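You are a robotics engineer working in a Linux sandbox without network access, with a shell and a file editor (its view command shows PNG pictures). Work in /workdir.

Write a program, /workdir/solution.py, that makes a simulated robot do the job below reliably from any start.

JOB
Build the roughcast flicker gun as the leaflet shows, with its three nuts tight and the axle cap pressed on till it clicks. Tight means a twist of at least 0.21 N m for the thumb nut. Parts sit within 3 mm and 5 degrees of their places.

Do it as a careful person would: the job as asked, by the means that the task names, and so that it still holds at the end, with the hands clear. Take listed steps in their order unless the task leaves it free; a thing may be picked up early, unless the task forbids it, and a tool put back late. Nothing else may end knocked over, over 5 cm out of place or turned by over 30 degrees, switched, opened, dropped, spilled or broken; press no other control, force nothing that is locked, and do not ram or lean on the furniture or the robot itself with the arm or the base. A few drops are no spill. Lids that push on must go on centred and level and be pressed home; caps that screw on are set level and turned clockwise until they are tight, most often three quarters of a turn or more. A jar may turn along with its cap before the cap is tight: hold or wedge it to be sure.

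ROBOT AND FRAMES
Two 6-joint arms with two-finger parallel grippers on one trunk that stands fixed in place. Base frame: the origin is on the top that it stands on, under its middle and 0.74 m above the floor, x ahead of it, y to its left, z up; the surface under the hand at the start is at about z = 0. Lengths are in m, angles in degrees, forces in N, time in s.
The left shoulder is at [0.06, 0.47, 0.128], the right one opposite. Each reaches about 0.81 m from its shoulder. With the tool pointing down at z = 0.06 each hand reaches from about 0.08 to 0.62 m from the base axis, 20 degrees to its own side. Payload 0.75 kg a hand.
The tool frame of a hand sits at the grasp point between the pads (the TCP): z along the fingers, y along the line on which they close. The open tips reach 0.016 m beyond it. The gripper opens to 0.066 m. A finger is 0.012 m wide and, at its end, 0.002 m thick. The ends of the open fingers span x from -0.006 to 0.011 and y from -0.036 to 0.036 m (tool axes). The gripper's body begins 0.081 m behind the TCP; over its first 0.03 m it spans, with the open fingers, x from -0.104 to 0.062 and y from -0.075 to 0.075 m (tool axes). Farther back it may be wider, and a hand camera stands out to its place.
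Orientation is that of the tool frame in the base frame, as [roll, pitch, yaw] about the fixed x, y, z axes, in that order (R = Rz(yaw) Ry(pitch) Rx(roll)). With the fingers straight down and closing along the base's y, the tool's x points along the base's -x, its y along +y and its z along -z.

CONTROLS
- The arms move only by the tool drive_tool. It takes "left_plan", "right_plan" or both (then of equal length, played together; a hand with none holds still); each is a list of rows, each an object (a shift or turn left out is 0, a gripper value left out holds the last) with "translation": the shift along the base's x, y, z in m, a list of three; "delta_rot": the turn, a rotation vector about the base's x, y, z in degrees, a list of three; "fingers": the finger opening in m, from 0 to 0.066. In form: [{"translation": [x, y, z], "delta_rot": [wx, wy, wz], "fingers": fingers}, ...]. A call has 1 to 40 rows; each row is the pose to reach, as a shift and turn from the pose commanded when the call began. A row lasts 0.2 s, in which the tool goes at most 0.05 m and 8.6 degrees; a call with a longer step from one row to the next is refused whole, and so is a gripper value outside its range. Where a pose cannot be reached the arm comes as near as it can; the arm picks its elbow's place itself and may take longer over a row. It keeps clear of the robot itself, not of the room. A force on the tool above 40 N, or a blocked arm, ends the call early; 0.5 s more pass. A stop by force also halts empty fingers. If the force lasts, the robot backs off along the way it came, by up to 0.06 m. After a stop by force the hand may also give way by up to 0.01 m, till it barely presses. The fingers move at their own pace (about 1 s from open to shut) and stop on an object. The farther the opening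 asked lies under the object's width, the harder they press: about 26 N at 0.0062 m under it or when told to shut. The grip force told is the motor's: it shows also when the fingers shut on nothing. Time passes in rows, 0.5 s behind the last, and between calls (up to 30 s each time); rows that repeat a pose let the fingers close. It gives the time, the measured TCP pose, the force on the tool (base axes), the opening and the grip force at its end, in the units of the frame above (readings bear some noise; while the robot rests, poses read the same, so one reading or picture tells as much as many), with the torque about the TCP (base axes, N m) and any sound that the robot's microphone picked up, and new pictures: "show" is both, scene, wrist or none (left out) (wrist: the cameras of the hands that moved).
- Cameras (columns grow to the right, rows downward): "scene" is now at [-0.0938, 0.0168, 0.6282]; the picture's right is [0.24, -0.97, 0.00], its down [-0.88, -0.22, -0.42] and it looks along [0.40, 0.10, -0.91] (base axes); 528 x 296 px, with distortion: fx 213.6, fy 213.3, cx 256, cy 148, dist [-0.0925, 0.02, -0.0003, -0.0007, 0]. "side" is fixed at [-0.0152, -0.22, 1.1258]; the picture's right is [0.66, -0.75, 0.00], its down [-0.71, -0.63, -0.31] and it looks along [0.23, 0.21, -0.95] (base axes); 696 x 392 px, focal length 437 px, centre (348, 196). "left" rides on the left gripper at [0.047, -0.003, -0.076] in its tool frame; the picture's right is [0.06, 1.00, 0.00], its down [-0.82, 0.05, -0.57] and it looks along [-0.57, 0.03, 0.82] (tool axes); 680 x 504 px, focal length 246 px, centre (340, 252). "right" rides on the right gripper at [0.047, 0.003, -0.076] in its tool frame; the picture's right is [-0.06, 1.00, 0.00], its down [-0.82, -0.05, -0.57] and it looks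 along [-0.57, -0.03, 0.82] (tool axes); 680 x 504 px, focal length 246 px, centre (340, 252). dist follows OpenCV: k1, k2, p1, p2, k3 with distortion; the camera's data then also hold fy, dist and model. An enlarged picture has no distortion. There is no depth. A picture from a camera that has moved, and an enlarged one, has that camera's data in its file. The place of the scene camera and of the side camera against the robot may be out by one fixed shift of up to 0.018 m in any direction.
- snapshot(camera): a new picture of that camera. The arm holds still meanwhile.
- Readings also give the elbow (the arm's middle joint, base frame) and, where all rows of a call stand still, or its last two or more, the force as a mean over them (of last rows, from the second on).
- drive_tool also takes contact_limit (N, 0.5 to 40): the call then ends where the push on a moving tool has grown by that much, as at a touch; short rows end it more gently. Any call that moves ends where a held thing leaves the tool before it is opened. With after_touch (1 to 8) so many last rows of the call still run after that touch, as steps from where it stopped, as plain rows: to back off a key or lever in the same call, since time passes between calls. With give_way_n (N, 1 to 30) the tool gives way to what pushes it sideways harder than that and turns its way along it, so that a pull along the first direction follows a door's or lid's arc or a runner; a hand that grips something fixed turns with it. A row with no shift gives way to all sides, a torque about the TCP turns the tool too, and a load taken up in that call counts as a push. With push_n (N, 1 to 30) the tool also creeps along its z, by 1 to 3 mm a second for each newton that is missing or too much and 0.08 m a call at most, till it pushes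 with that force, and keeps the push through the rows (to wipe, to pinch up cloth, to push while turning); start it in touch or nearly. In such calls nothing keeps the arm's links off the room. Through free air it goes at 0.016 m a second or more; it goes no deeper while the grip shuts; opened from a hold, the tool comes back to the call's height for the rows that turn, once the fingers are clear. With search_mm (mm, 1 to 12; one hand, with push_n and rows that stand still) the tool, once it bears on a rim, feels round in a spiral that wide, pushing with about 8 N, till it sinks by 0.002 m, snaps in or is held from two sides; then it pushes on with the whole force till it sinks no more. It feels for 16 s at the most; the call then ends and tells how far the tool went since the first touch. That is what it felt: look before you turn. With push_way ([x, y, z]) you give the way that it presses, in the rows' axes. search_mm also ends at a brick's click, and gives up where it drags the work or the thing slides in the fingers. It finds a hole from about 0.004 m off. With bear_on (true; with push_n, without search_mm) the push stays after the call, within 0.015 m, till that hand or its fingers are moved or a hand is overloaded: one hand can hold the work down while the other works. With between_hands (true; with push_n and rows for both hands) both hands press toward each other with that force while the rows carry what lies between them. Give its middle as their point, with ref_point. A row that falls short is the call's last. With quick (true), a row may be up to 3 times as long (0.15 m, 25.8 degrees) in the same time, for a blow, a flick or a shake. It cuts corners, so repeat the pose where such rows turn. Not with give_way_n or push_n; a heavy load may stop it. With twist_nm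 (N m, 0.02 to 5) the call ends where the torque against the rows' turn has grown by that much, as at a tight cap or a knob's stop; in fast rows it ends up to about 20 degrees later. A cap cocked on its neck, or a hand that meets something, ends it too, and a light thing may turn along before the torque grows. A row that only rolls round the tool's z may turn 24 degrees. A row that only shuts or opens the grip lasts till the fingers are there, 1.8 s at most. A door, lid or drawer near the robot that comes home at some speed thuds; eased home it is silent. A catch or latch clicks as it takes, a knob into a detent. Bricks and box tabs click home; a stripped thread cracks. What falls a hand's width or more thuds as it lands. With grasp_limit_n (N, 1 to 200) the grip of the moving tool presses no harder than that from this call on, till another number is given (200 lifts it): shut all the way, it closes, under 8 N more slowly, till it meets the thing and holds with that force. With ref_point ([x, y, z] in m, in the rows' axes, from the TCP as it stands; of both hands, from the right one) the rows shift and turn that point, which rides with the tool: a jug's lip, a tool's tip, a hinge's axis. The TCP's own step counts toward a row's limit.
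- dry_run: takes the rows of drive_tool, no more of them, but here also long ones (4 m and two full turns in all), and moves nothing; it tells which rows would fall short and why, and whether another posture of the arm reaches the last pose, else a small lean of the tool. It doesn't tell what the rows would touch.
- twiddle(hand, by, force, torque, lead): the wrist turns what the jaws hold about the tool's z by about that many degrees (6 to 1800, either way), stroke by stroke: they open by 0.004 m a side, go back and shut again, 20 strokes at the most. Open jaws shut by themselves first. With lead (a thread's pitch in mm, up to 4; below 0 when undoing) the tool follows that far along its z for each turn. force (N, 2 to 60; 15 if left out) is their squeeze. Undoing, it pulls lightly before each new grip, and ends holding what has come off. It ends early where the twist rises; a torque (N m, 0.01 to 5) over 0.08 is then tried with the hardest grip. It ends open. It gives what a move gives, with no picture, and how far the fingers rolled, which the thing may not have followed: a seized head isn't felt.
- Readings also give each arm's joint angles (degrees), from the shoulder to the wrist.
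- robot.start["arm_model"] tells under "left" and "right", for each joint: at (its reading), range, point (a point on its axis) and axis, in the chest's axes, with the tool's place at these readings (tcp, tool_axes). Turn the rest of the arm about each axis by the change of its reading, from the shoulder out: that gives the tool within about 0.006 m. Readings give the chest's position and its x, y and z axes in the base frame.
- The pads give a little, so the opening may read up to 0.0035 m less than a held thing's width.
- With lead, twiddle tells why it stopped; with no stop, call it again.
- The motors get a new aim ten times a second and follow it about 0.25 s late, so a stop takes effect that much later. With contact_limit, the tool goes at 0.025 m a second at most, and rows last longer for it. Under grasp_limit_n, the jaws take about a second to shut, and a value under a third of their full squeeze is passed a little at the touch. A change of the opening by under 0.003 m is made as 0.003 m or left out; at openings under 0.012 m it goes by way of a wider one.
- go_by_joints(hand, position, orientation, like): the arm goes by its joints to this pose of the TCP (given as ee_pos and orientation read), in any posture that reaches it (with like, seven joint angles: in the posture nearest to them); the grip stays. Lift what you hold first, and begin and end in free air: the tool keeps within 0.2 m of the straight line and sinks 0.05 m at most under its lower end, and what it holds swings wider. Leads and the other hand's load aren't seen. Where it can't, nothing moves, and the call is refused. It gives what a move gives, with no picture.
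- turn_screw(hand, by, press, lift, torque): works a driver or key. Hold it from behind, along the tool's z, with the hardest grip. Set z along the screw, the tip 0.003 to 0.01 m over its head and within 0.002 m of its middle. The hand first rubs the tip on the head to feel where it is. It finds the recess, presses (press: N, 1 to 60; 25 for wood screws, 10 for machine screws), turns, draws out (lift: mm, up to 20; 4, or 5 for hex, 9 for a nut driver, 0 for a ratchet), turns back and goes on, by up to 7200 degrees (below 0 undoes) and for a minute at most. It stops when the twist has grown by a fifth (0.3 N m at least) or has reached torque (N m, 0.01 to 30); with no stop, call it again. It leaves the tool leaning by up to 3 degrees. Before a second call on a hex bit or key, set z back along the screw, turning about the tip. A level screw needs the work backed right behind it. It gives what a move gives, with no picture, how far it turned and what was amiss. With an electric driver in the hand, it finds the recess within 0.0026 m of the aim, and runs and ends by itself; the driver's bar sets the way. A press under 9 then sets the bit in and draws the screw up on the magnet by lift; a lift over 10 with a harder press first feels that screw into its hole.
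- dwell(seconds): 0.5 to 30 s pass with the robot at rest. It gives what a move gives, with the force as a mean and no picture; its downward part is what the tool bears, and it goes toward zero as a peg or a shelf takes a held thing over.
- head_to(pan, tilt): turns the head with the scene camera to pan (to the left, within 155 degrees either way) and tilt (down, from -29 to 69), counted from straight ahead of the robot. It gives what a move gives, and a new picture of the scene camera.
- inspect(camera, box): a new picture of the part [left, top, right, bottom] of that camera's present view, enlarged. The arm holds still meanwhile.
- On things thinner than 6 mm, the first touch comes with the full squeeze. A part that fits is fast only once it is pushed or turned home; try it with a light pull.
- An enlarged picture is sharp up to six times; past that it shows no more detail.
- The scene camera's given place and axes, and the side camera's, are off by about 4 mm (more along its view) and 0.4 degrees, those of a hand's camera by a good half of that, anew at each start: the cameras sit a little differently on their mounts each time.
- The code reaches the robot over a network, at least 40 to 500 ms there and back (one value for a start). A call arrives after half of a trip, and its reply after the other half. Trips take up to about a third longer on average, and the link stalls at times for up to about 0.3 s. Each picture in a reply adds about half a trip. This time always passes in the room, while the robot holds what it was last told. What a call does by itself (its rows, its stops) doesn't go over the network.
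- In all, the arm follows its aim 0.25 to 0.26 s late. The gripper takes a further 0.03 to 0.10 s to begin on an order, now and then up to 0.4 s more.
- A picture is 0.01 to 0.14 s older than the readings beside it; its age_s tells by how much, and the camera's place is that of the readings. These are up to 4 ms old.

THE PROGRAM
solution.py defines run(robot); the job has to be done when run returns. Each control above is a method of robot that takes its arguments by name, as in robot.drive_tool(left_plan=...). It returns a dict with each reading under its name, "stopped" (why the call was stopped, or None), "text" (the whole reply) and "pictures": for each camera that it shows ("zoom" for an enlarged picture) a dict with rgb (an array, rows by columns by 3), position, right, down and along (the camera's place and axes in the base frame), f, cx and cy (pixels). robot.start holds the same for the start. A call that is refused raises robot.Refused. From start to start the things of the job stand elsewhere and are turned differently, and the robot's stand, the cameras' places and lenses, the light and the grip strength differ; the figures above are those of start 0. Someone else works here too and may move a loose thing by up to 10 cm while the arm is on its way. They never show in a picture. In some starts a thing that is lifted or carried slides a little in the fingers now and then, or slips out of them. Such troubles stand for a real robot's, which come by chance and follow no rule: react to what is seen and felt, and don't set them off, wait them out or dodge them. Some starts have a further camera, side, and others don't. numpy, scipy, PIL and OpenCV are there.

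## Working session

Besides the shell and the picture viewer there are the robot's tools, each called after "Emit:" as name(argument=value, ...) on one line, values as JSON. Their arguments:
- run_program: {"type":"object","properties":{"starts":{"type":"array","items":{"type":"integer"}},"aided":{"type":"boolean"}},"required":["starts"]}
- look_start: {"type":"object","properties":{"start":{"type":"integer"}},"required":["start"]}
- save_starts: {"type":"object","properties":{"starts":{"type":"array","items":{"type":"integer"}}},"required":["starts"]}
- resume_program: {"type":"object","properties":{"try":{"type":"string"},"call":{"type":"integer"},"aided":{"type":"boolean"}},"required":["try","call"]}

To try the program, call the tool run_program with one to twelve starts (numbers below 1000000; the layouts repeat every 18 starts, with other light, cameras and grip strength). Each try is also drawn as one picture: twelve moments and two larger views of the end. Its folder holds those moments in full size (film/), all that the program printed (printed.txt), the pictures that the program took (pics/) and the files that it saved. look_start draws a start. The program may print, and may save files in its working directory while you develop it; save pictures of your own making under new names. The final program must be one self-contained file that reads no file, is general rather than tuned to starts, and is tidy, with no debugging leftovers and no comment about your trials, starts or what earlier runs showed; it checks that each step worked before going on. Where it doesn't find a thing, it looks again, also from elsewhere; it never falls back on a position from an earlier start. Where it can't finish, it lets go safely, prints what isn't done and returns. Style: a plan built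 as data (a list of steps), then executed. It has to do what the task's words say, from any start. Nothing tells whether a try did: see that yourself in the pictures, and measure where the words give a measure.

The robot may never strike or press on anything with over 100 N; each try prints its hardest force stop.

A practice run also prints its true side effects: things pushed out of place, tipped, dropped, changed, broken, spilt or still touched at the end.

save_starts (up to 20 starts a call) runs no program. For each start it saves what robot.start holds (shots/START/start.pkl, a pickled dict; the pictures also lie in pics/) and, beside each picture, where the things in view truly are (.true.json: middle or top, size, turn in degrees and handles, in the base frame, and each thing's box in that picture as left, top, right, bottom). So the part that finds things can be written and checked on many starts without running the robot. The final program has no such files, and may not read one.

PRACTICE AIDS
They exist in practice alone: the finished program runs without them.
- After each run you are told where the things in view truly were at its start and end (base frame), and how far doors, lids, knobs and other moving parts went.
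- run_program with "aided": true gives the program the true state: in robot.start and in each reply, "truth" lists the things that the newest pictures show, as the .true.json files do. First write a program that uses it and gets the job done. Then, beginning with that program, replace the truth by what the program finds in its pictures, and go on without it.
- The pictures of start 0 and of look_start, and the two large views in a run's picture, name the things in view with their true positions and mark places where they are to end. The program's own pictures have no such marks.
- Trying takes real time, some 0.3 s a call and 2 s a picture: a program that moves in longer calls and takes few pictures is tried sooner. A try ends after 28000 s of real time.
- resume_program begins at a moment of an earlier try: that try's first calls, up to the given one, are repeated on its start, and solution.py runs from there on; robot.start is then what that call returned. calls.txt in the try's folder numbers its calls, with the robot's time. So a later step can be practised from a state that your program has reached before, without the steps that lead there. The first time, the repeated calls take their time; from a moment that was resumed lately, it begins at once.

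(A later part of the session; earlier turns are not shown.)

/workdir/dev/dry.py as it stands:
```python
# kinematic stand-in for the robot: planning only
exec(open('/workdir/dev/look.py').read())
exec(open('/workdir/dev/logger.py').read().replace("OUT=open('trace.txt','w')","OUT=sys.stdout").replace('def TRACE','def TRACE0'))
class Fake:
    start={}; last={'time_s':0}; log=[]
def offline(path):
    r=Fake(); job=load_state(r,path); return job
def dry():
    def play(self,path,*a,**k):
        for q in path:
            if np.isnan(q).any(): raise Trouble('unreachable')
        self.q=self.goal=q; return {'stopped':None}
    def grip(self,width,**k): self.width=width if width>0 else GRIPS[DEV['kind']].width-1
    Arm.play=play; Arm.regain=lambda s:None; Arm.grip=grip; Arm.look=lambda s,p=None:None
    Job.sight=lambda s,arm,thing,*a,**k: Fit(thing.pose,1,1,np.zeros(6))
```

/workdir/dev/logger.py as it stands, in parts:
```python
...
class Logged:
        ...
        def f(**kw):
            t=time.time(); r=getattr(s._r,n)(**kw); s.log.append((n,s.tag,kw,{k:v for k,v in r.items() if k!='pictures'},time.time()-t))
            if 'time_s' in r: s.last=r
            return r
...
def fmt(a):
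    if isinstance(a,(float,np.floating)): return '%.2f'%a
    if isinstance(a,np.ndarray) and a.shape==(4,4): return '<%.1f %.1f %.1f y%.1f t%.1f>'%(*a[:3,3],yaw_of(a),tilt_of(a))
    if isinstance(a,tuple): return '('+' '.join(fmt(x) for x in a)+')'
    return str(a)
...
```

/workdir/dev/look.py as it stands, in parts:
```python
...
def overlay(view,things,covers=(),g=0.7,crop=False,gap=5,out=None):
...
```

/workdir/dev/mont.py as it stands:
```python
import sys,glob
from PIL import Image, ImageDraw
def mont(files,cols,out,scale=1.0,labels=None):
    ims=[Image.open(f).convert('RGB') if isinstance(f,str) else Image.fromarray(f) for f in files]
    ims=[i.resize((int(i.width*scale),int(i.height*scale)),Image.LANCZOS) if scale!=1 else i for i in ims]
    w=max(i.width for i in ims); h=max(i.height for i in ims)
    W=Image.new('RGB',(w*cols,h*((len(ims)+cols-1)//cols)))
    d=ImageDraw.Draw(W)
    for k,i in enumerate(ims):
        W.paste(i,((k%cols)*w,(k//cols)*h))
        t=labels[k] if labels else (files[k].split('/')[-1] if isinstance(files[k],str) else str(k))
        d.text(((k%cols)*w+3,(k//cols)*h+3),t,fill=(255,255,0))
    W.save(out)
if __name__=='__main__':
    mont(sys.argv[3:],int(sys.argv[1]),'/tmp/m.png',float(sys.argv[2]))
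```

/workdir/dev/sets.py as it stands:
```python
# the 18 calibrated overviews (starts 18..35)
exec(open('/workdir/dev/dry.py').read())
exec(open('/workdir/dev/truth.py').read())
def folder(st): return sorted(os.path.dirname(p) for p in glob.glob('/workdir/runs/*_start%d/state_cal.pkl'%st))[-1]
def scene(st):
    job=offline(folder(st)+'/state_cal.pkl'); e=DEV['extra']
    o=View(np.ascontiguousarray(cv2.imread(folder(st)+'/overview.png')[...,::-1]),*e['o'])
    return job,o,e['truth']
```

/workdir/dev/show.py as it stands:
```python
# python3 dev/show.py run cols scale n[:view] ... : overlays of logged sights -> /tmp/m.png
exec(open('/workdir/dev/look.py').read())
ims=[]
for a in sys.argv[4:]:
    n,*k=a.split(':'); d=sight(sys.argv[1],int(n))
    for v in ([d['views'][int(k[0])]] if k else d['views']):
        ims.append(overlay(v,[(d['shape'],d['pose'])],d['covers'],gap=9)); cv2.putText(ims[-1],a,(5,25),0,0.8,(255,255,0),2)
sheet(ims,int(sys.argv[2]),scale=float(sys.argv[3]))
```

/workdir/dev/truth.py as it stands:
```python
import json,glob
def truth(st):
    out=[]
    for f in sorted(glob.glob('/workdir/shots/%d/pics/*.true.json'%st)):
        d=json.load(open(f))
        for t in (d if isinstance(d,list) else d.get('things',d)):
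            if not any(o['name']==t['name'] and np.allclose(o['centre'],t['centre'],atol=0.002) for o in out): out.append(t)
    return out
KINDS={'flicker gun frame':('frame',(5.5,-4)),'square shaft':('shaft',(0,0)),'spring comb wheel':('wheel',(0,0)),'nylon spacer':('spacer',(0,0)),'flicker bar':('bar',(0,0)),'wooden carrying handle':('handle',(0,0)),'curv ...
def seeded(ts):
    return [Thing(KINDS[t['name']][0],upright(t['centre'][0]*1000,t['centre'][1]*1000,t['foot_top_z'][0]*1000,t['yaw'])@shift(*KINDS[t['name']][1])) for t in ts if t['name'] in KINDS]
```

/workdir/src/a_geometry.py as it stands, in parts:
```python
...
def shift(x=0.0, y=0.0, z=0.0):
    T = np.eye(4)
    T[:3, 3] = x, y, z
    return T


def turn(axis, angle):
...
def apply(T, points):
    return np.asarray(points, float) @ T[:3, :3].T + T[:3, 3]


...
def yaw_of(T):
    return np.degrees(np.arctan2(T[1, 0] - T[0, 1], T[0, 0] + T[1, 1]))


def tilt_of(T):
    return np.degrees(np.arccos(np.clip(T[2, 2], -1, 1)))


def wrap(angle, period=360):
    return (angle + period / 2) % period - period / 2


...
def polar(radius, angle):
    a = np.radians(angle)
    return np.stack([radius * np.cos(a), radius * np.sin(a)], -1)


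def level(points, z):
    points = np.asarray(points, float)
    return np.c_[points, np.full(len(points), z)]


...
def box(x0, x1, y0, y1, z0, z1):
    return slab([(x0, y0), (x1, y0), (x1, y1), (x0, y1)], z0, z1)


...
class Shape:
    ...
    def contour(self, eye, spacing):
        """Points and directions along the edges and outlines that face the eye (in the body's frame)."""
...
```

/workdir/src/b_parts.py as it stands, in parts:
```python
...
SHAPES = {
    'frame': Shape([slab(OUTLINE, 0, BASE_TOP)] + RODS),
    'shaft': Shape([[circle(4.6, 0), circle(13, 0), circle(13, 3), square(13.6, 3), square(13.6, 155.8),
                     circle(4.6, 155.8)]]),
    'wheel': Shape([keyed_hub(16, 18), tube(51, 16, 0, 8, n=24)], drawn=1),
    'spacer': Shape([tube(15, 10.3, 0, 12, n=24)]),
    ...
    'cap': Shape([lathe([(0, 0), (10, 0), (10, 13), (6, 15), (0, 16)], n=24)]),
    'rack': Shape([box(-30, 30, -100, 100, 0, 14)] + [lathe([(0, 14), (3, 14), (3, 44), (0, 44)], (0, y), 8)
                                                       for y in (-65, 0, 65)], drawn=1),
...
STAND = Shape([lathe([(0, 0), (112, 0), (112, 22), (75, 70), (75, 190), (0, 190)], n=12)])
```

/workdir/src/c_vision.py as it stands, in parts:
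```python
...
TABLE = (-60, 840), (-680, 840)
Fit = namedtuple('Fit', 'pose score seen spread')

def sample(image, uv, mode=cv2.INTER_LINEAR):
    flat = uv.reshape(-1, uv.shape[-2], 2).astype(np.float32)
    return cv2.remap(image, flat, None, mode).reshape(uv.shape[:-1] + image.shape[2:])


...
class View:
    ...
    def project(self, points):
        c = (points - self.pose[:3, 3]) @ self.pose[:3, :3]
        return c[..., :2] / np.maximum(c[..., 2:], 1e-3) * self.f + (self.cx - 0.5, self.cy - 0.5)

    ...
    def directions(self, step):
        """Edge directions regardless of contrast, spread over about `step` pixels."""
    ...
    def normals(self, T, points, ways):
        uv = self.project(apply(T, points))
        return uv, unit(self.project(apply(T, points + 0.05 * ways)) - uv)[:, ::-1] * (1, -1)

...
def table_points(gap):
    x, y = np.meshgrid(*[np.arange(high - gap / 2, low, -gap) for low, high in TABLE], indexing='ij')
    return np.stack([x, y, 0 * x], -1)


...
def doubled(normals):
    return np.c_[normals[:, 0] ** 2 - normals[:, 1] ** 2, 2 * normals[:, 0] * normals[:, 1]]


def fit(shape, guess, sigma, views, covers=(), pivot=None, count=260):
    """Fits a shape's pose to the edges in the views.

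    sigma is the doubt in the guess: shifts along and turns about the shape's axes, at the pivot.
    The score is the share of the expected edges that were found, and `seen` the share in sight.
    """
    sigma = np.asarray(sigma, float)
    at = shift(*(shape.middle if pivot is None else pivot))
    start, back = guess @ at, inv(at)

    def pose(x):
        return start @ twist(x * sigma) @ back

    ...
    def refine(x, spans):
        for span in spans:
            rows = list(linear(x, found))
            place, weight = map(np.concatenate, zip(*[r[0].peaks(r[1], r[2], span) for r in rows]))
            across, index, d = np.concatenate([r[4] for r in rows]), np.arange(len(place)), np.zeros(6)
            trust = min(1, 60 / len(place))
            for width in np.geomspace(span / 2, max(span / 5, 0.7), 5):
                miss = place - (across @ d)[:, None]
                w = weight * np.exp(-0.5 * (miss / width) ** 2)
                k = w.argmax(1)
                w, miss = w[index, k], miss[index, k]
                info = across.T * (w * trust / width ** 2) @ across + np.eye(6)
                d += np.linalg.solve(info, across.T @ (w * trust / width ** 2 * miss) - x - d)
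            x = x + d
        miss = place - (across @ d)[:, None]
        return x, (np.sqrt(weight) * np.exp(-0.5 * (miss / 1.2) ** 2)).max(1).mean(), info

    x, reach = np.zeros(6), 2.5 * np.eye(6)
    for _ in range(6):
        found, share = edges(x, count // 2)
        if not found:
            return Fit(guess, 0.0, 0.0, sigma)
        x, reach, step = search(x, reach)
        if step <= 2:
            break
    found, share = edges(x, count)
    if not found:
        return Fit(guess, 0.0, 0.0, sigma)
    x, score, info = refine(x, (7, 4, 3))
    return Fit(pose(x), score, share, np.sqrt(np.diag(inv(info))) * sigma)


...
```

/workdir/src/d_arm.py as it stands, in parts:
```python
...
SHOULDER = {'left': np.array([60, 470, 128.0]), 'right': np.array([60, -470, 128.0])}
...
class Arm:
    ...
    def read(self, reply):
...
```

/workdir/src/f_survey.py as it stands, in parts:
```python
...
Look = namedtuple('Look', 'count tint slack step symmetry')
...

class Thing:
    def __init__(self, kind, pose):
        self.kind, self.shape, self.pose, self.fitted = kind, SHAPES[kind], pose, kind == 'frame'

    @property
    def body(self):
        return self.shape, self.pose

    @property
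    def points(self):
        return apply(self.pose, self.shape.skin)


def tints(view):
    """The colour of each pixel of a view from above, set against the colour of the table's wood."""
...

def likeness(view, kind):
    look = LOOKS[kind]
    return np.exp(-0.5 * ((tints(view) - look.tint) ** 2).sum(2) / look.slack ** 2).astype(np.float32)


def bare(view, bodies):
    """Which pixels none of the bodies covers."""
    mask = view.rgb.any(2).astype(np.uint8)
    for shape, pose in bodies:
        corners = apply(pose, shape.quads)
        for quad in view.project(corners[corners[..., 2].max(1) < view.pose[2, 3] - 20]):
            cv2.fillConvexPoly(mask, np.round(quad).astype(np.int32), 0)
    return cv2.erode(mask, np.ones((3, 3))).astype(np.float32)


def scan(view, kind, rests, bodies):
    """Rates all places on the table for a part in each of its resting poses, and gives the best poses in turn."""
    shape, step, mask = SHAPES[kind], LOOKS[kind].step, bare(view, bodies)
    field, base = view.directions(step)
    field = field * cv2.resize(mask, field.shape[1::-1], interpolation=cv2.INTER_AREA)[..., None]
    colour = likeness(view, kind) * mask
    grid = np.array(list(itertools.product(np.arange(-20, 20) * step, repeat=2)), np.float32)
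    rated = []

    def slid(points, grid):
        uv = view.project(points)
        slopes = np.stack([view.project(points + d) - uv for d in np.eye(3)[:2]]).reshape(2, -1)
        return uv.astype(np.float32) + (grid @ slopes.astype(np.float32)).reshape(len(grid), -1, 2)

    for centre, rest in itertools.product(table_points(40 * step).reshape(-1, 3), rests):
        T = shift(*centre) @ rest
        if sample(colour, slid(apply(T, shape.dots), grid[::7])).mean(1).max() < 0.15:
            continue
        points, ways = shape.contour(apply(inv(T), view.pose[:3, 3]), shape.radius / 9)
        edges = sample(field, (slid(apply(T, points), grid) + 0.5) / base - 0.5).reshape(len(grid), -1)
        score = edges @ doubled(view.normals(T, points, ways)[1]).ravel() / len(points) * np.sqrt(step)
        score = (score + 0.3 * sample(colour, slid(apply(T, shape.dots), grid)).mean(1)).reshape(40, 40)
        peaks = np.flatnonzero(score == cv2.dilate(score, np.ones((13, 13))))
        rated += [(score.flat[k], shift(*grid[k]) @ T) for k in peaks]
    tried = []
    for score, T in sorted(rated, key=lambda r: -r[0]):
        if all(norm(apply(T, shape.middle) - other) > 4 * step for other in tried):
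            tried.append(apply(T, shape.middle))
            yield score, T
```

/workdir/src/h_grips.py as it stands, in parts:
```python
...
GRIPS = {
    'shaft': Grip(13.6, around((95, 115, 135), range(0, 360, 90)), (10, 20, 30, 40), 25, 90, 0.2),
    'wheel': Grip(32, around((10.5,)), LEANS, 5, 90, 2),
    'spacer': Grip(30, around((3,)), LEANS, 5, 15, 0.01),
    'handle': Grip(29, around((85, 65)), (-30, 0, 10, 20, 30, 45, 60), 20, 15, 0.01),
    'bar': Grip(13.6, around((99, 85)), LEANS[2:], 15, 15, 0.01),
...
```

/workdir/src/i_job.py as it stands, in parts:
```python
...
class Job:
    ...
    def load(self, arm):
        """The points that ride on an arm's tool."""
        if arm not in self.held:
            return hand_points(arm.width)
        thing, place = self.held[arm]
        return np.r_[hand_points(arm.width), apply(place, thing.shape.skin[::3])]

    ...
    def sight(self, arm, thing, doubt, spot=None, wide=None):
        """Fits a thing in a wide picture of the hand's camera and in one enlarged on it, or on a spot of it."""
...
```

View /tmp/m.png

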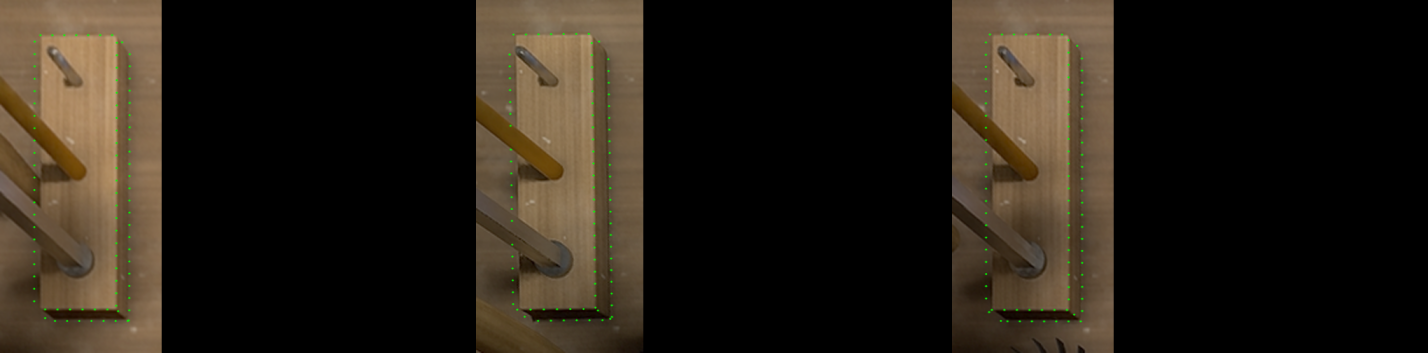

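```bash
cd /workdir && python3 - <<'E'
p='src/b_parts.py'; s=open(p).read()
s=s.replace("box(-30, 30, -100, 100, 0, 14)","box(-27.5, 27.5, -100, 100, 0, 14)")
open(p,'w').write(s)
p='src/f_survey.py'; s=open(p).read()
a=s.index('Look = '); b=s.index('class Thing')
s=s[:a]+'''Look = namedtuple('Look', 'count tint slack step yaws lying', defaults=[None])
ANY_WAY = np.arange(0, 360, 7.5)
LOOKS = {
    'leaflet': Look(1, (-0.15, 0.2), 0.1, 5, range(-20, 21, 4)),
    'frame': Look(1, (-0.6, 0.62), 0.2, 5, ANY_WAY),
    'plate': Look(1, (-0.74, 0.7), 0.2, 5, ANY_WAY),
    'hood': Look(1, (-0.12, 0.16), 0.08, 5, ANY_WAY),
    'rack': Look(1, (0.0, -0.05), 0.1, 3, range(-110, -69, 4)),
    'crank': Look(1, (0.9, 0.1), 0.35, 3, ANY_WAY),
    'wheel': Look(4, (-0.19, 0.26), 0.1, 2, (0, 22.5, 45, 67.5)),
    'spacer': Look(3, (-0.17, 0.18), 0.1, 2, (0,)),
    'shaft': Look(1, (-0.03, 0.05), 0.15, 2, (0, 30, 60), shift(-78, 0, 13) @ turn('y', 92.3)),
    'handle': Look(1, (0.08, -0.28), 0.13, 2, (0,), shift(-56, 0, 15.6) @ turn('y', 90)),
    'bar': Look(1, (0.16, -0.72), 0.25, 2, (0,), shift(-55, 0, 6.8) @ turn('y', 90)),
    'nut': Look(3, (-0.1, -0.35), 0.5, 2, (0,)),
    'cap': Look(1, (-0.2, 0.25), 0.13, 2, (0,)),
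}
YAW_DOUBT = {'wheel': 10, 'shaft': 12, 'nut': 8, 'spacer': 0.01, 'handle': 0.01, 'bar': 0.01, 'cap': 0.01}


'''+s[b:]
a=s.index('def likeness'); b=s.index('def bare'); s=s[:a]+s[b:]
a=s.index('def scan')
s=s[:a]+'''def find_walls(view):
    """The walls behind the table and to its left, which stand just beyond where the wood ends."""
    grey, walls = np.diff(tints(view))[..., 0], []
    for profile, high, low in ((np.median(np.c_[grey[:, 280:580], grey[:, 1120:1400]], 1), TABLE[0][1], 560),
                               (np.median(grey[200:650], 0), TABLE[1][1], 480)):
        steps = np.convolve(profile[:high - low], np.repeat((-0.1, 0.1), 10), 'valid')
        walls.append(high - steps.argmax() + 10 if steps.max() > 0.1 else high)
    return walls


def floor(things, places):
    """The height of what a part stands on at these places: the rack's board or the table."""
    heights = np.zeros(len(places))
    for rack in (t for t in things if t.kind == 'rack'):
        heights[(abs(apply(inv(rack.pose), places)[:, :2]) < rack.shape.high[:2] + 2).all(1)] = 14
    return heights


def scan(view, kind, rests, step, things, covers):
    """Rates all places on the table for a part in each of its resting poses, and gives the best poses in turn."""
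    shape, look, mask = SHAPES[kind], LOOKS[kind], bare(view, covers)
    field, base = view.directions(step)
    field = field * cv2.resize(mask, field.shape[1::-1], interpolation=cv2.INTER_AREA)[..., None]
    colour = np.exp(-0.5 * ((tints(view) - np.float32(look.tint)) ** 2).sum(2) / look.slack ** 2) * mask
    grid = np.array(list(itertools.product(np.arange(-20, 20) * step, repeat=2)), np.float32)
    rated, tried = [], []

    def slid(points, grid):
        uv = view.project(points)
        slopes = np.stack([view.project(points + d) - uv for d in np.eye(3)[:2]]).reshape(2, -1)
        return uv.astype(np.float32) + (grid @ slopes.astype(np.float32)).reshape(len(grid), -1, 2)

    for centre in table_points(40 * step).reshape(-1, 3):
        heights = floor(things, level(grid, 0) + centre)
        for z, rest in itertools.product(np.unique(heights), rests):
            T = shift(*centre[:2], z) @ rest
            if sample(colour, slid(apply(T, shape.dots), grid[::7])).mean(1).max() < 0.15:
                continue
            points, ways = shape.contour(apply(inv(T), view.pose[:3, 3]), shape.radius / 9)
            edges = sample(field, (slid(apply(T, points), grid) + 0.5) / base - 0.5).reshape(len(grid), -1)
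            score = edges @ doubled(view.normals(T, points, ways)[1]).ravel() / len(points) * np.sqrt(step)
            score = ((score + 0.3 * sample(colour, slid(apply(T, shape.dots), grid)).mean(1)) * (heights == z)).reshape(40, 40)
            peaks = np.flatnonzero((score == cv2.dilate(score, np.ones((13, 13)))) & (score > 0.4))
            rated += [(score.flat[k], shift(*grid[k]) @ T) for k in peaks]
    for _, T in sorted(rated, key=lambda r: -r[0]):
        if all(norm(apply(T, shape.middle) - other) > 4 * step for other in tried):
            tried.append(apply(T, shape.middle))
            yield T


def survey(view, things, covers):
    """Brings the list of things up to date with a view from above. The covers are the robot's own parts."""
    def bodies(*ignored):
        return covers + [t.body for t in things if t not in ignored]

    for thing in [t for t in things if t.kind in GRIPS and not t.fitted]:
        found = fit(thing.shape, thing.pose, (1.5, 1.5, 1, 0.3, 0.3, 2), [view], bodies(thing))
        if found.seen > 0.45 and found.score < 0.5:
            things.remove(thing)
    for kind, look in LOOKS.items():
        ways = [([turn('z', yaw) for yaw in look.yaws], look.step, (look.step, look.step, 0.2, 0.1, 0.1, YAW_DOUBT.get(kind, 3)))]
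        if look.lying is not None:
            ways.append(([turn('z', yaw) @ look.lying for yaw in ANY_WAY], 4, (5, 5, 4, 4, 6, YAW_DOUBT[kind])))
        for rests, step, doubt in ways:
            missing = look.count - sum(t.kind == kind for t in things)
            guesses = itertools.islice(scan(view, kind, rests, step, things, bodies()), missing + 4) if missing else ()
            for found in sorted((fit(SHAPES[kind], T, doubt, [view], bodies()) for T in guesses), key=lambda f: -f.score):
                apart = all(norm((found.pose - t.pose)[:3, 3]) > 20 for t in things if t.kind == kind)
                if missing and apart and found.score > 0.58 and found.seen > 0.33:
                    things.append(Thing(kind, found.pose))
                    missing -= 1
'''
open(p,'w').write(s)
E
cat > /tmp/t2.py <<'E'
exec(open('/workdir/dev/sets.py').read())
TABLE=(-60, 760), (-580, 830)
for st in map(int,sys.argv[1:]):
    job,o,ts=scene(st); tr=seeded(ts); things=[Thing('post',np.eye(4))]; rob=[(STAND,shift(*p[:2])) for p in SHOULDER.values()]
    t=time.time(); survey(o,things,rob); out=[]
    for kind,look in LOOKS.items():
        mine=[u for u in things if u.kind==kind]; true=[u for u in tr if u.kind==kind]
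        if len(mine)<look.count: out.append('missing %d %s'%(look.count-len(mine),kind))
        for u in true:
            m=min(mine,key=lambda m:norm((m.pose-u.pose)[:3,3]),default=None)
            if m is None or norm((m.pose-u.pose)[:3,3])>9 or (kind in GRIPS or kind=='frame') and kind not in('spacer','handle','bar','nut') and abs(wrap(yaw_of(m.pose)-yaw_of(u.pose),90))>4: out.append('off %s %s %s'%(kind,fmt(u.pose),m and fmt(m.pose)))
    print(st,'%.0fs'%(time.time()-t),fmt([u for u in things if u.kind=='leaflet'][0].pose),[fmt(u.pose) for u in things if u.kind=='cap'],out,flush=True)
    pickle.dump([(u.kind,u.pose) for u in things],open('/tmp/things%d.pkl'%st,'wb'))
E
(python3 /tmp/t2.py $(seq 18 26) > /tmp/o1 2>&1 & python3 /tmp/t2.py $(seq 27 35) > /tmp/o2 2>&1; wait); cat /tmp/o1 /tmp/o2
```

```text
18 41s <485.7 -5.0 0.1 y-0.2 t0.0> ['<464.9 -361.4 -0.0 y0.0 t0.0>'] ['missing 1 rack', 'off shaft <265.0 460.0 14.0 y-90.0 t0.0> <275.5 471.3 0.0 y-0.0 t0.0>', 'off handle <378.0 436.0 14.0 y104.0 t0.0> <393.2 448.8 0.0 y-0.0 t0.0>', 'off bar <330.0 460.0 14.0 y-90.0 t0.0> <344.4 473.8 0.0 y0.0 t0.0>']
19 41s <539.4 -4.7 0.1 y-0.1 t0.0> ['<126.1 -300.1 0.0 y0.0 t0.0>'] ['off shaft <315.0 460.0 14.0 y-90.0 t0.0> <345.5 489.2 0.0 y0.5 t0.0>']
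20 38s <530.2 -14.3 -0.0 y0.4 t0.0> ['<617.3 -378.4 -0.0 y-0.0 t0.0>'] []
21 35s <535.7 -6.1 0.1 y-0.2 t0.0> ['<469.4 -140.8 -0.0 y0.0 t0.0>'] ['missing 1 spacer', 'off spacer <569.0 -319.0 0.0 y-82.0 t0.0> <291.0 -444.4 0.0 y0.0 t0.0>']
22 16s <535.2 -6.0 -0.0 y0.3 t0.0> ['<571.4 -339.2 -0.0 y0.0 t0.0>'] ['missing 1 spacer', 'off spacer <603.0 -287.0 0.0 y-96.0 t0.0> <431.1 -372.2 0.0 y0.0 t0.0>']
23 16s <537.2 -2.4 -0.1 y0.3 t0.0> ['<106.8 -152.9 0.0 y-0.0 t0.0>'] []
24 17s <536.7 -5.0 0.1 y0.1 t0.0> ['<570.0 -409.9 -0.0 y-0.0 t0.0>'] []
25 18s <489.9 -7.4 0.0 y-0.0 t0.0> [] ['missing 1 cap']
26 17s <533.4 -4.8 -0.0 y-0.1 t0.0> ['<440.4 -401.8 -0.0 y0.0 t0.0>'] []
27 38s <537.0 93.3 0.1 y-0.3 t0.0> ['<335.8 -310.8 0.0 y0.0 t0.0>'] []
28 41s <539.3 -3.9 0.1 y0.0 t0.0> ['<451.4 -425.1 -0.0 y0.0 t0.0>'] []
29 39s <530.1 97.8 0.1 y0.2 t0.0> ['<235.7 -362.1 -0.0 y-0.0 t0.0>'] []
30 33s <537.5 94.7 0.0 y-0.1 t0.0> ['<403.4 -265.7 -0.0 y0.0 t0.0>'] []
31 21s <537.8 -0.6 0.1 y0.4 t0.0> ['<552.5 -354.3 -0.0 y-0.0 t0.0>'] ['off handle <471.0 542.0 -1.0 y-2.0 t0.0> <494.0 611.4 15.6 y-96.1 t95.9>', 'off bar <380.0 460.0 14.0 y-90.0 t0.0> <486.7 570.0 7.3 y-134.7 t87.4>']
32 17s <534.3 -116.9 -0.0 y-0.2 t0.0> ['<206.6 -433.5 -0.0 y0.0 t0.0>'] ['off handle <478.0 449.0 14.0 y80.0 t0.0> <490.1 461.8 0.0 y-0.0 t0.1>']
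33 17s <536.1 -10.2 0.1 y-0.1 t0.0> ['<115.8 -207.9 -0.0 y-0.0 t0.0>'] []
34 18s <533.6 -4.8 0.0 y0.1 t0.0> ['<347.0 -456.2 -0.0 y-0.0 t0.0>'] []
35 17s <527.6 -53.8 -0.0 y0.0 t0.0> ['<291.1 -392.1 0.0 y0.0 t0.0>'] []
```

```bash
cd /workdir && cat > /tmp/t3.py <<'E'
exec(open('/workdir/dev/sets.py').read())
ims=[]
for st in map(int,sys.argv[1:]):
    job,o,ts=scene(st); th=pickle.load(open('/tmp/things%d.pkl'%st,'rb'))
    ims.append(overlay(o,[(SHAPES[k],T) for k,T in th],gap=7)[130:560,40:500])
    print([(k,fmt(T)) for k,T in th if k in('rack','shaft','bar','handle')])
cv2.imwrite('/tmp/m.png',np.hstack(ims)[...,::-1])
E
python3 /tmp/t3.py 18 19 31
```

```text
[('shaft', '<275.5 471.3 0.0 y-0.0 t0.0>'), ('handle', '<393.2 448.8 0.0 y-0.0 t0.0>'), ('bar', '<344.4 473.8 0.0 y0.0 t0.0>')]
[('rack', '<385.1 460.4 -0.0 y-90.0 t0.1>'), ('shaft', '<345.5 489.2 0.0 y0.5 t0.0>'), ('handle', '<361.4 527.4 0.1 y0.0 t0.0>'), ('bar', '<385.6 461.4 14.0 y0.0 t0.0>')]
[('rack', '<379.9 462.9 -0.0 y-89.5 t0.1>'), ('shaft', '<315.2 463.2 14.0 y-0.9 t0.0>'), ('handle', '<494.0 611.4 15.6 y-96.1 t95.9>'), ('bar', '<486.7 570.0 7.3 y-134.7 t87.4>')]
```

View /tmp/m.png

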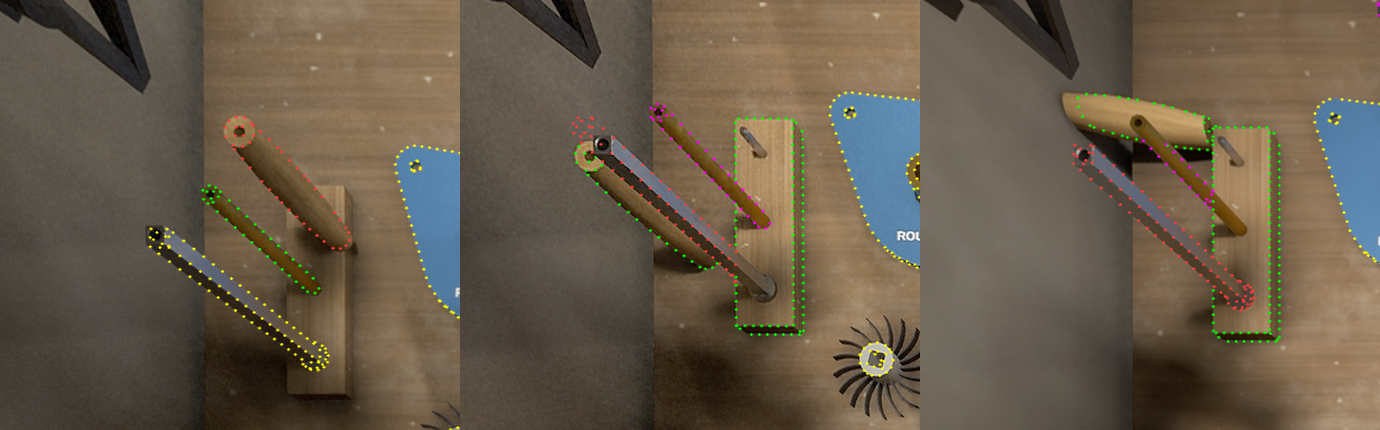

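```bash
cd /workdir && python3 - <<'E'
p='src/c_vision.py'; s=open(p).read()
s=s.replace("'pose score seen spread'","'pose score firm seen spread'")
s=s.replace('''        return x, (np.sqrt(weight) * np.exp(-0.5 * (miss / 1.2) ** 2)).max(1).mean(), info
''','''        met = (np.sqrt(weight) * np.exp(-0.5 * (miss / 1.2) ** 2)).max(1)
        facing = (np.concatenate([r[2] for r in rows]) @ polar(1, np.arange(0, 180, 5)).T) ** 4
        return x, met.mean(), (met @ facing / (facing.sum(0) + 1e-6)).min(), info
''')
s=s.replace("Fit(guess, 0.0, 0.0, sigma)","Fit(guess, 0.0, 0.0, 0.0, sigma)")
s=s.replace("x, score, info = refine","x, score, firm, info = refine").replace("Fit(pose(x), score, share,","Fit(pose(x), score, firm, share,")
s=s.replace('''    The score is the share of the expected edges that were found, and `seen` the share in sight.''','''    The score is the share of the expected edges that were found, `firm` that share among the edges of the
    worst direction, and `seen` the share in sight.''')
open(p,'w').write(s)
p='src/f_survey.py'; s=open(p).read()
s=s.replace('''    """The height of what a part stands on at these places: the rack's board or the table."""
    heights = np.zeros(len(places))
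    for rack in (t for t in things if t.kind == 'rack'):
        heights[(abs(apply(inv(rack.pose), places)[:, :2]) < rack.shape.high[:2] + 2).all(1)] = 14
    return heights
''','''    """The height of what a part stands on at these places: the rack's board, the table, or -1 at the board's edge."""
    for rack in (t for t in things if t.kind == 'rack'):
        outside = (abs(apply(inv(rack.pose), places)) - rack.shape.high)[:, :2].max(1)
        return np.select([outside < 2, outside < 10], [14, -1], 0)
    return np.zeros(len(places))
''')
s=s.replace("itertools.product(np.unique(heights), rests)","itertools.product(np.unique(heights[heights >= 0]), rests)")
s=s.replace("bare(view, covers)\n    field","bare(view, [c for c in covers if c[0] is not SHAPES['rack']])\n    field")
a=s.index("    for kind, look in LOOKS.items():\n        ways")
s=s[:a]+'''    ways = [(kind, [turn('z', yaw) for yaw in look.yaws], look.step, (look.step, look.step, 0.2, 0.1, 0.1))
            for kind, look in LOOKS.items()]
    ways += [(kind, [turn('z', yaw) @ look.lying for yaw in ANY_WAY], 4, (6, 5, 6, 4, 6))
             for kind, look in LOOKS.items() if look.lying is not None]
    for kind, rests, step, doubt in ways:
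        missing = LOOKS[kind].count - sum(t.kind == kind for t in things)
        guesses = itertools.islice(scan(view, kind, rests, step, things, bodies()), missing + 4) if missing else ()
        finds = [fit(SHAPES[kind], T, (*doubt, YAW_DOUBT.get(kind, 3)), [view], bodies()) for T in guesses]
        TRACE('finds', kind, *[(f.pose, f.score, f.firm, f.seen) for f in finds])
        for found in sorted(finds, key=lambda f: -f.score - f.firm):
            apart = all(norm((found.pose - t.pose)[:3, 3]) > 20 for t in things if t.kind == kind)
            if missing and apart and found.score + found.firm > 0.95 and found.seen > 0.33:
                things.append(Thing(kind, found.pose))
                missing -= 1
'''
open(p,'w').write(s)
p='/tmp/t2.py'; s=open(p).read()
s=s.replace("for st in map","""from collections import defaultdict
LOG=defaultdict(list)
def TRACE(w,kind,*f):
    if f: LOG[kind].append('%d:'%st+','.join('%.0f/%.0f'%(x[1]*100,x[2]*100) for x in sorted(f,key=lambda x:-x[1]-x[2])[LOOKS[kind].count-1:LOOKS[kind].count+1]))
for st in map""")+"for k,v in LOG.items(): print(k,*v)\n"
s=s.replace(""",fmt([u for u in things if u.kind=='leaflet'][0].pose),[fmt(u.pose) for u in things if u.kind=='cap']""","")
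open(p,'w').write(s)
p='dev/dry.py'; s=open(p).read(); s=s.replace("Fit(thing.pose,1,1,np","Fit(thing.pose,1,1,1,np"); open(p,'w').write(s)
E
export OMP_NUM_THREADS=1 OPENBLAS_NUM_THREADS=1; (python3 /tmp/t2.py $(seq 18 26) > /tmp/o1 2>&1 & python3 /tmp/t2.py $(seq 27 35) > /tmp/o2 2>&1; wait); cat /tmp/o1 /tmp/o2
```

```text
18 24s []
19 18s []
20 25s []
21 24s ['missing 1 spacer', 'off spacer <569.0 -319.0 0.0 y-82.0 t0.0> <291.0 -444.4 0.0 y0.0 t0.0>']
22 24s ['missing 1 spacer', 'off spacer <603.0 -287.0 0.0 y-96.0 t0.0> <431.1 -372.2 0.0 y0.0 t0.0>']
23 21s []
24 21s []
25 21s ['missing 1 cap']
26 19s []
leaflet 18:81/74,31/20 19:88/86,66/40 20:89/86,26/19 21:89/88,30/25 22:80/69,28/18 23:77/68,29/21 24:88/87,31/30 25:83/79,41/29 26:72/64,25/22
frame 18:82/75,38/27 19:84/84,40/32 20:85/84,44/30 21:82/81,82/79 22:87/84,41/28 23:85/84,41/27 24:85/82,83/79 25:83/76,38/28 26:83/81,40/27
plate 18:81/79,22/14 19:87/83,25/19 20:88/87,27/18 21:86/83,25/11 22:86/82,23/15 23:87/83,24/16 24:88/85,23/18 25:84/82,26/20 26:85/83,24/19
hood 18:71/67,27/25 19:71/69,28/18 20:73/71,31/17 21:67/66,31/16 22:72/67,30/21 23:71/66,26/16 24:71/69,48/42 25:73/68,29/20 26:71/68,29/22
rack 18:57/57,42/26 19:72/71,52/15 20:74/73,49/44 21:74/72,50/44 22:76/75,50/45 23:72/71,49/44 24:74/73,49/24 25:67/56,45/40 26:74/71,48/43
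crank 18:63/60,33/26 19:72/65,51/43 20:72/68,45/44 21:61/59,48/44 22:70/68,44/43 23:67/65 24:68/65 25:64/62,57/53 26:66/63,58/54
wheel 18:78/74,49/43 19:82/78,45/41 20:80/75,44/41 21:81/78,48/45 22:81/78,42/38 23:82/78,43/39 24:81/78,42/38 25:83/80,45/43 26:79/76,45/41
spacer 18:71/65,39/32 19:73/70,42/38 20:71/65,48/42 21:31/26,28/23 22:39/35,39/32 23:74/72,39/31 24:75/72,35/34 25:72/68,43/37 26:75/71,46/40
shaft 18:77/63,54/7 19:78/64,55/7 20:73/62,46/20 21:76/60,50/3 22:77/58,46/21 23:74/57,47/21 24:73/62,51/20 25:74/59,54/11 26:74/55,51/5
handle 18:78/76,44/35 19:82/80,41/32 20:79/75,43/34 21:83/82,39/29 22:81/77,40/29 23:83/80,51/38 24:66/59,60/45 25:78/75,48/41 26:82/81,45/38
bar 18:80/68,52/10 19:80/68,52/11 20:83/73,47/13 21:82/68,54/7 22:82/74,53/6 23:83/69,45/13 24:82/66,55/8 25:78/70,54/13 26:81/65,56/8
nut 18:67/59,28/24 19:68/65,33/24 20:67/62,34/28 21:65/63,36/30 22:67/64,35/28 23:72/65,35/30 24:66/60,38/29 25:72/66,31/27 26:66/59,34/25
cap 18:88/85,42/19 19:82/72,39/28 20:90/89,36/25 21:89/87,36/8 22:90/89,41/22 23:75/64,48/32 24:90/88,44/26 25:37/34,36/18 26:88/87,38/27
27 24s []
28 23s []
29 27s []
30 22s []
31 24s ['off handle <471.0 542.0 -1.0 y-2.0 t0.0> <478.3 602.3 31.7 y-92.9 t97.9>']
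32 23s ['off handle <478.0 449.0 14.0 y80.0 t0.0> <490.1 461.8 0.0 y-0.0 t0.1>']
33 24s []
34 19s []
35 18s []
leaflet 27:76/68,42/35 28:76/67,53/14 29:91/90,29/26 30:74/68,26/23 31:74/63,29/19 32:81/73,31/28 33:90/88,27/25 34:92/90,65/32 35:92/91,27/15
frame 27:85/82,37/24 28:85/82,43/17 29:86/81,39/27 30:86/79,36/24 31:84/81,83/81 32:87/85,40/26 33:84/81,83/80 34:81/75,39/26 35:84/79,38/28
plate 27:84/77,23/14 28:85/81,31/19 29:84/79,24/20 30:85/81,24/15 31:84/82,26/21 32:87/83,21/12 33:87/85,24/18 34:86/83,19/14 35:86/83,25/19
hood 27:73/68,26/22 28:75/70,30/26 29:73/72,30/22 30:75/70,28/27 31:69/67,29/25 32:71/65,31/21 33:74/72,25/21 34:71/69,24/15 35:72/71,24/21
rack 27:77/74,56/24 28:77/76,53/26 29:74/72,53/22 30:76/74,55/24 31:75/73,52/29 32:72/63,47/42 33:76/74,52/28 34:74/72,50/45 35:75/73,53/22
crank 27:67/64,45/43 28:68/60,35/31 29:64/58,49/42 30:67/63,43/36 31:64/54,32/27 32:69/65,49/44 33:65/61,43/35 34:66/65,37/32 35:67/58,43/37
wheel 27:76/72,44/41 28:81/75,43/41 29:81/76,46/40 30:78/69,45/43 31:80/74,47/44 32:81/78,46/42 33:82/77,46/42 34:78/74,47/45 35:82/80,42/35
spacer 27:74/71,45/39 28:74/69,46/43 29:79/75,46/36 30:80/76,44/38 31:80/75,41/37 32:82/79,49/42 33:74/70,49/44 34:76/71,48/42 35:75/73,45/40
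shaft 27:72/56,52/3 28:71/54,48/3 29:78/62,56/7 30:80/62,64/15 31:71/48,40/15 32:79/60,50/4 33:73/54,42/16 34:74/57,52/5 35:78/64,51/3
handle 27:86/85,39/31 28:86/85,42/30 29:82/78,45/35 30:79/76,42/32 31:44/33,41/30 31:63/46,65/38 32:81/79,80/77 33:87/85,41/31 34:82/80,42/29 35:78/76,44/33
bar 27:80/68,55/4 28:82/72,53/5 29:79/75,51/13 30:84/74,58/3 31:81/73,47/11 32:84/73,54/4 33:80/68,50/16 34:83/70,55/4 35:83/72,56/6
nut 27:70/69,39/33 28:69/66,35/27 29:69/65,33/28 30:65/60,34/29 31:67/60,35/26 32:67/63,34/28 33:69/68,66/66 34:65/59,35/21 35:68/64,37/29
cap 27:89/87,37/31 28:90/88,39/19 29:87/82,37/30 30:89/85,37/29 31:87/86,34/15 32:87/85,36/24 33:77/64,50/33 34:89/86,88/85 35:87/83,44/40
```

```bash
cd /workdir && python3 - <<'E'
p='src/f_survey.py'; s=open(p).read()
s=s.replace('''            if missing and apart and found.score + found.firm > 0.95 and found.seen > 0.33:
''','''            borne = tilt_of(found.pose) > 45 or abs(floor(things, found.pose[None, :3, 3])[0] - found.pose[2, 3]) < 0.9
            if missing and apart and borne and found.sure and found.seen > 0.33:
''')
s=s.replace("if found.seen > 0.45 and found.score < 0.5:","if found.seen > 0.45 and found.score + found.firm < 0.9:")
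open(p,'w').write(s)
p='src/c_vision.py'; s=open(p).read()
s=s.replace("Fit = namedtuple('Fit', 'pose score firm seen spread')\n",'''

class Fit(namedtuple('Fit', 'pose score firm seen spread')):
    @property
    def sure(self):
        return self.score + self.firm > 1.02
''')
open(p,'w').write(s)
E
cat > /tmp/t4.py <<'E'
exec(open('/workdir/dev/look.py').read())
from collections import defaultdict
R=defaultdict(list)
for run in sys.argv[1:]:
    for f in sorted(glob.glob('/workdir/runs/%s*/sights/*.pkl'%run)):
        n=int(f[-7:-4]); d=sight(run,n)
        g=fit(d['shape'],d['pose'],(0.5,0.5,0.5,0.3,0.3,1),d['views'],d['covers'])
        R[d['kind']].append('%d:%.0f/%.0f/%.1f'%(n,g.score*100,g.firm*100,g.seen))
for k,v in R.items(): print(k,*v)
E
python3 /tmp/t4.py 016 025
```

```text
spacer 1:83/78/1.0 2:85/72/1.0 3:73/62/1.0 5:74/66/0.4 11:86/80/1.0 12:85/79/1.0 13:82/80/1.0 15:72/66/0.7 21:85/77/1.0 22:77/60/1.0 23:81/74/1.0 25:71/63/0.7
shaft 4:67/52/0.6 9:0/0/0.0 14:64/53/0.5 19:0/0/0.0 24:63/55/0.4 29:0/0/0.0 31:0/0/0.0 33:67/49/0.2
wheel 6:84/76/1.1 7:74/62/1.0 8:74/72/1.0 10:68/65/0.6 16:75/66/1.0 17:72/67/1.0 18:79/77/1.0 20:79/65/0.6 26:73/63/1.0 27:69/60/1.0 28:71/68/1.0 30:67/64/1.0 32:67/63/1.0 34:71/60/0.6
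handle 35:77/73/1.0 36:73/67/1.0 37:68/66/1.0 39:70/68/0.9
frame 38:80/75/0.4 43:84/75/0.2 48:0/0/0.0 53:0/0/0.0
bar 40:89/86/1.0 41:87/81/1.0 42:76/75/1.0 44:76/72/0.5
hood 45:62/58/0.6 46:62/47/0.3 47:55/44/0.3 49:72/62/0.3
plate 50:81/71/0.8 51:74/64/0.6 52:73/66/0.6 54:74/70/0.7
nut 1:71/68/1.0 2:68/65/1.0 3:73/66/1.0 5:75/72/1.0 6:78/77/1.0 7:76/74/0.9 8:78/75/1.0 9:76/75/1.0 10:79/76/0.9 11:77/75/0.9 12:78/73/0.9 13:79/74/0.9
tip 4:76/74/0.8 17:45/29/0.5
cap 14:74/71/1.0 15:78/66/0.9 16:76/63/0.9 18:76/68/1.0
```

```bash
cd /workdir && python3 dev/show.py 025 3 0.6 17:1 16:1 18:1
```

```text
(no output)
```

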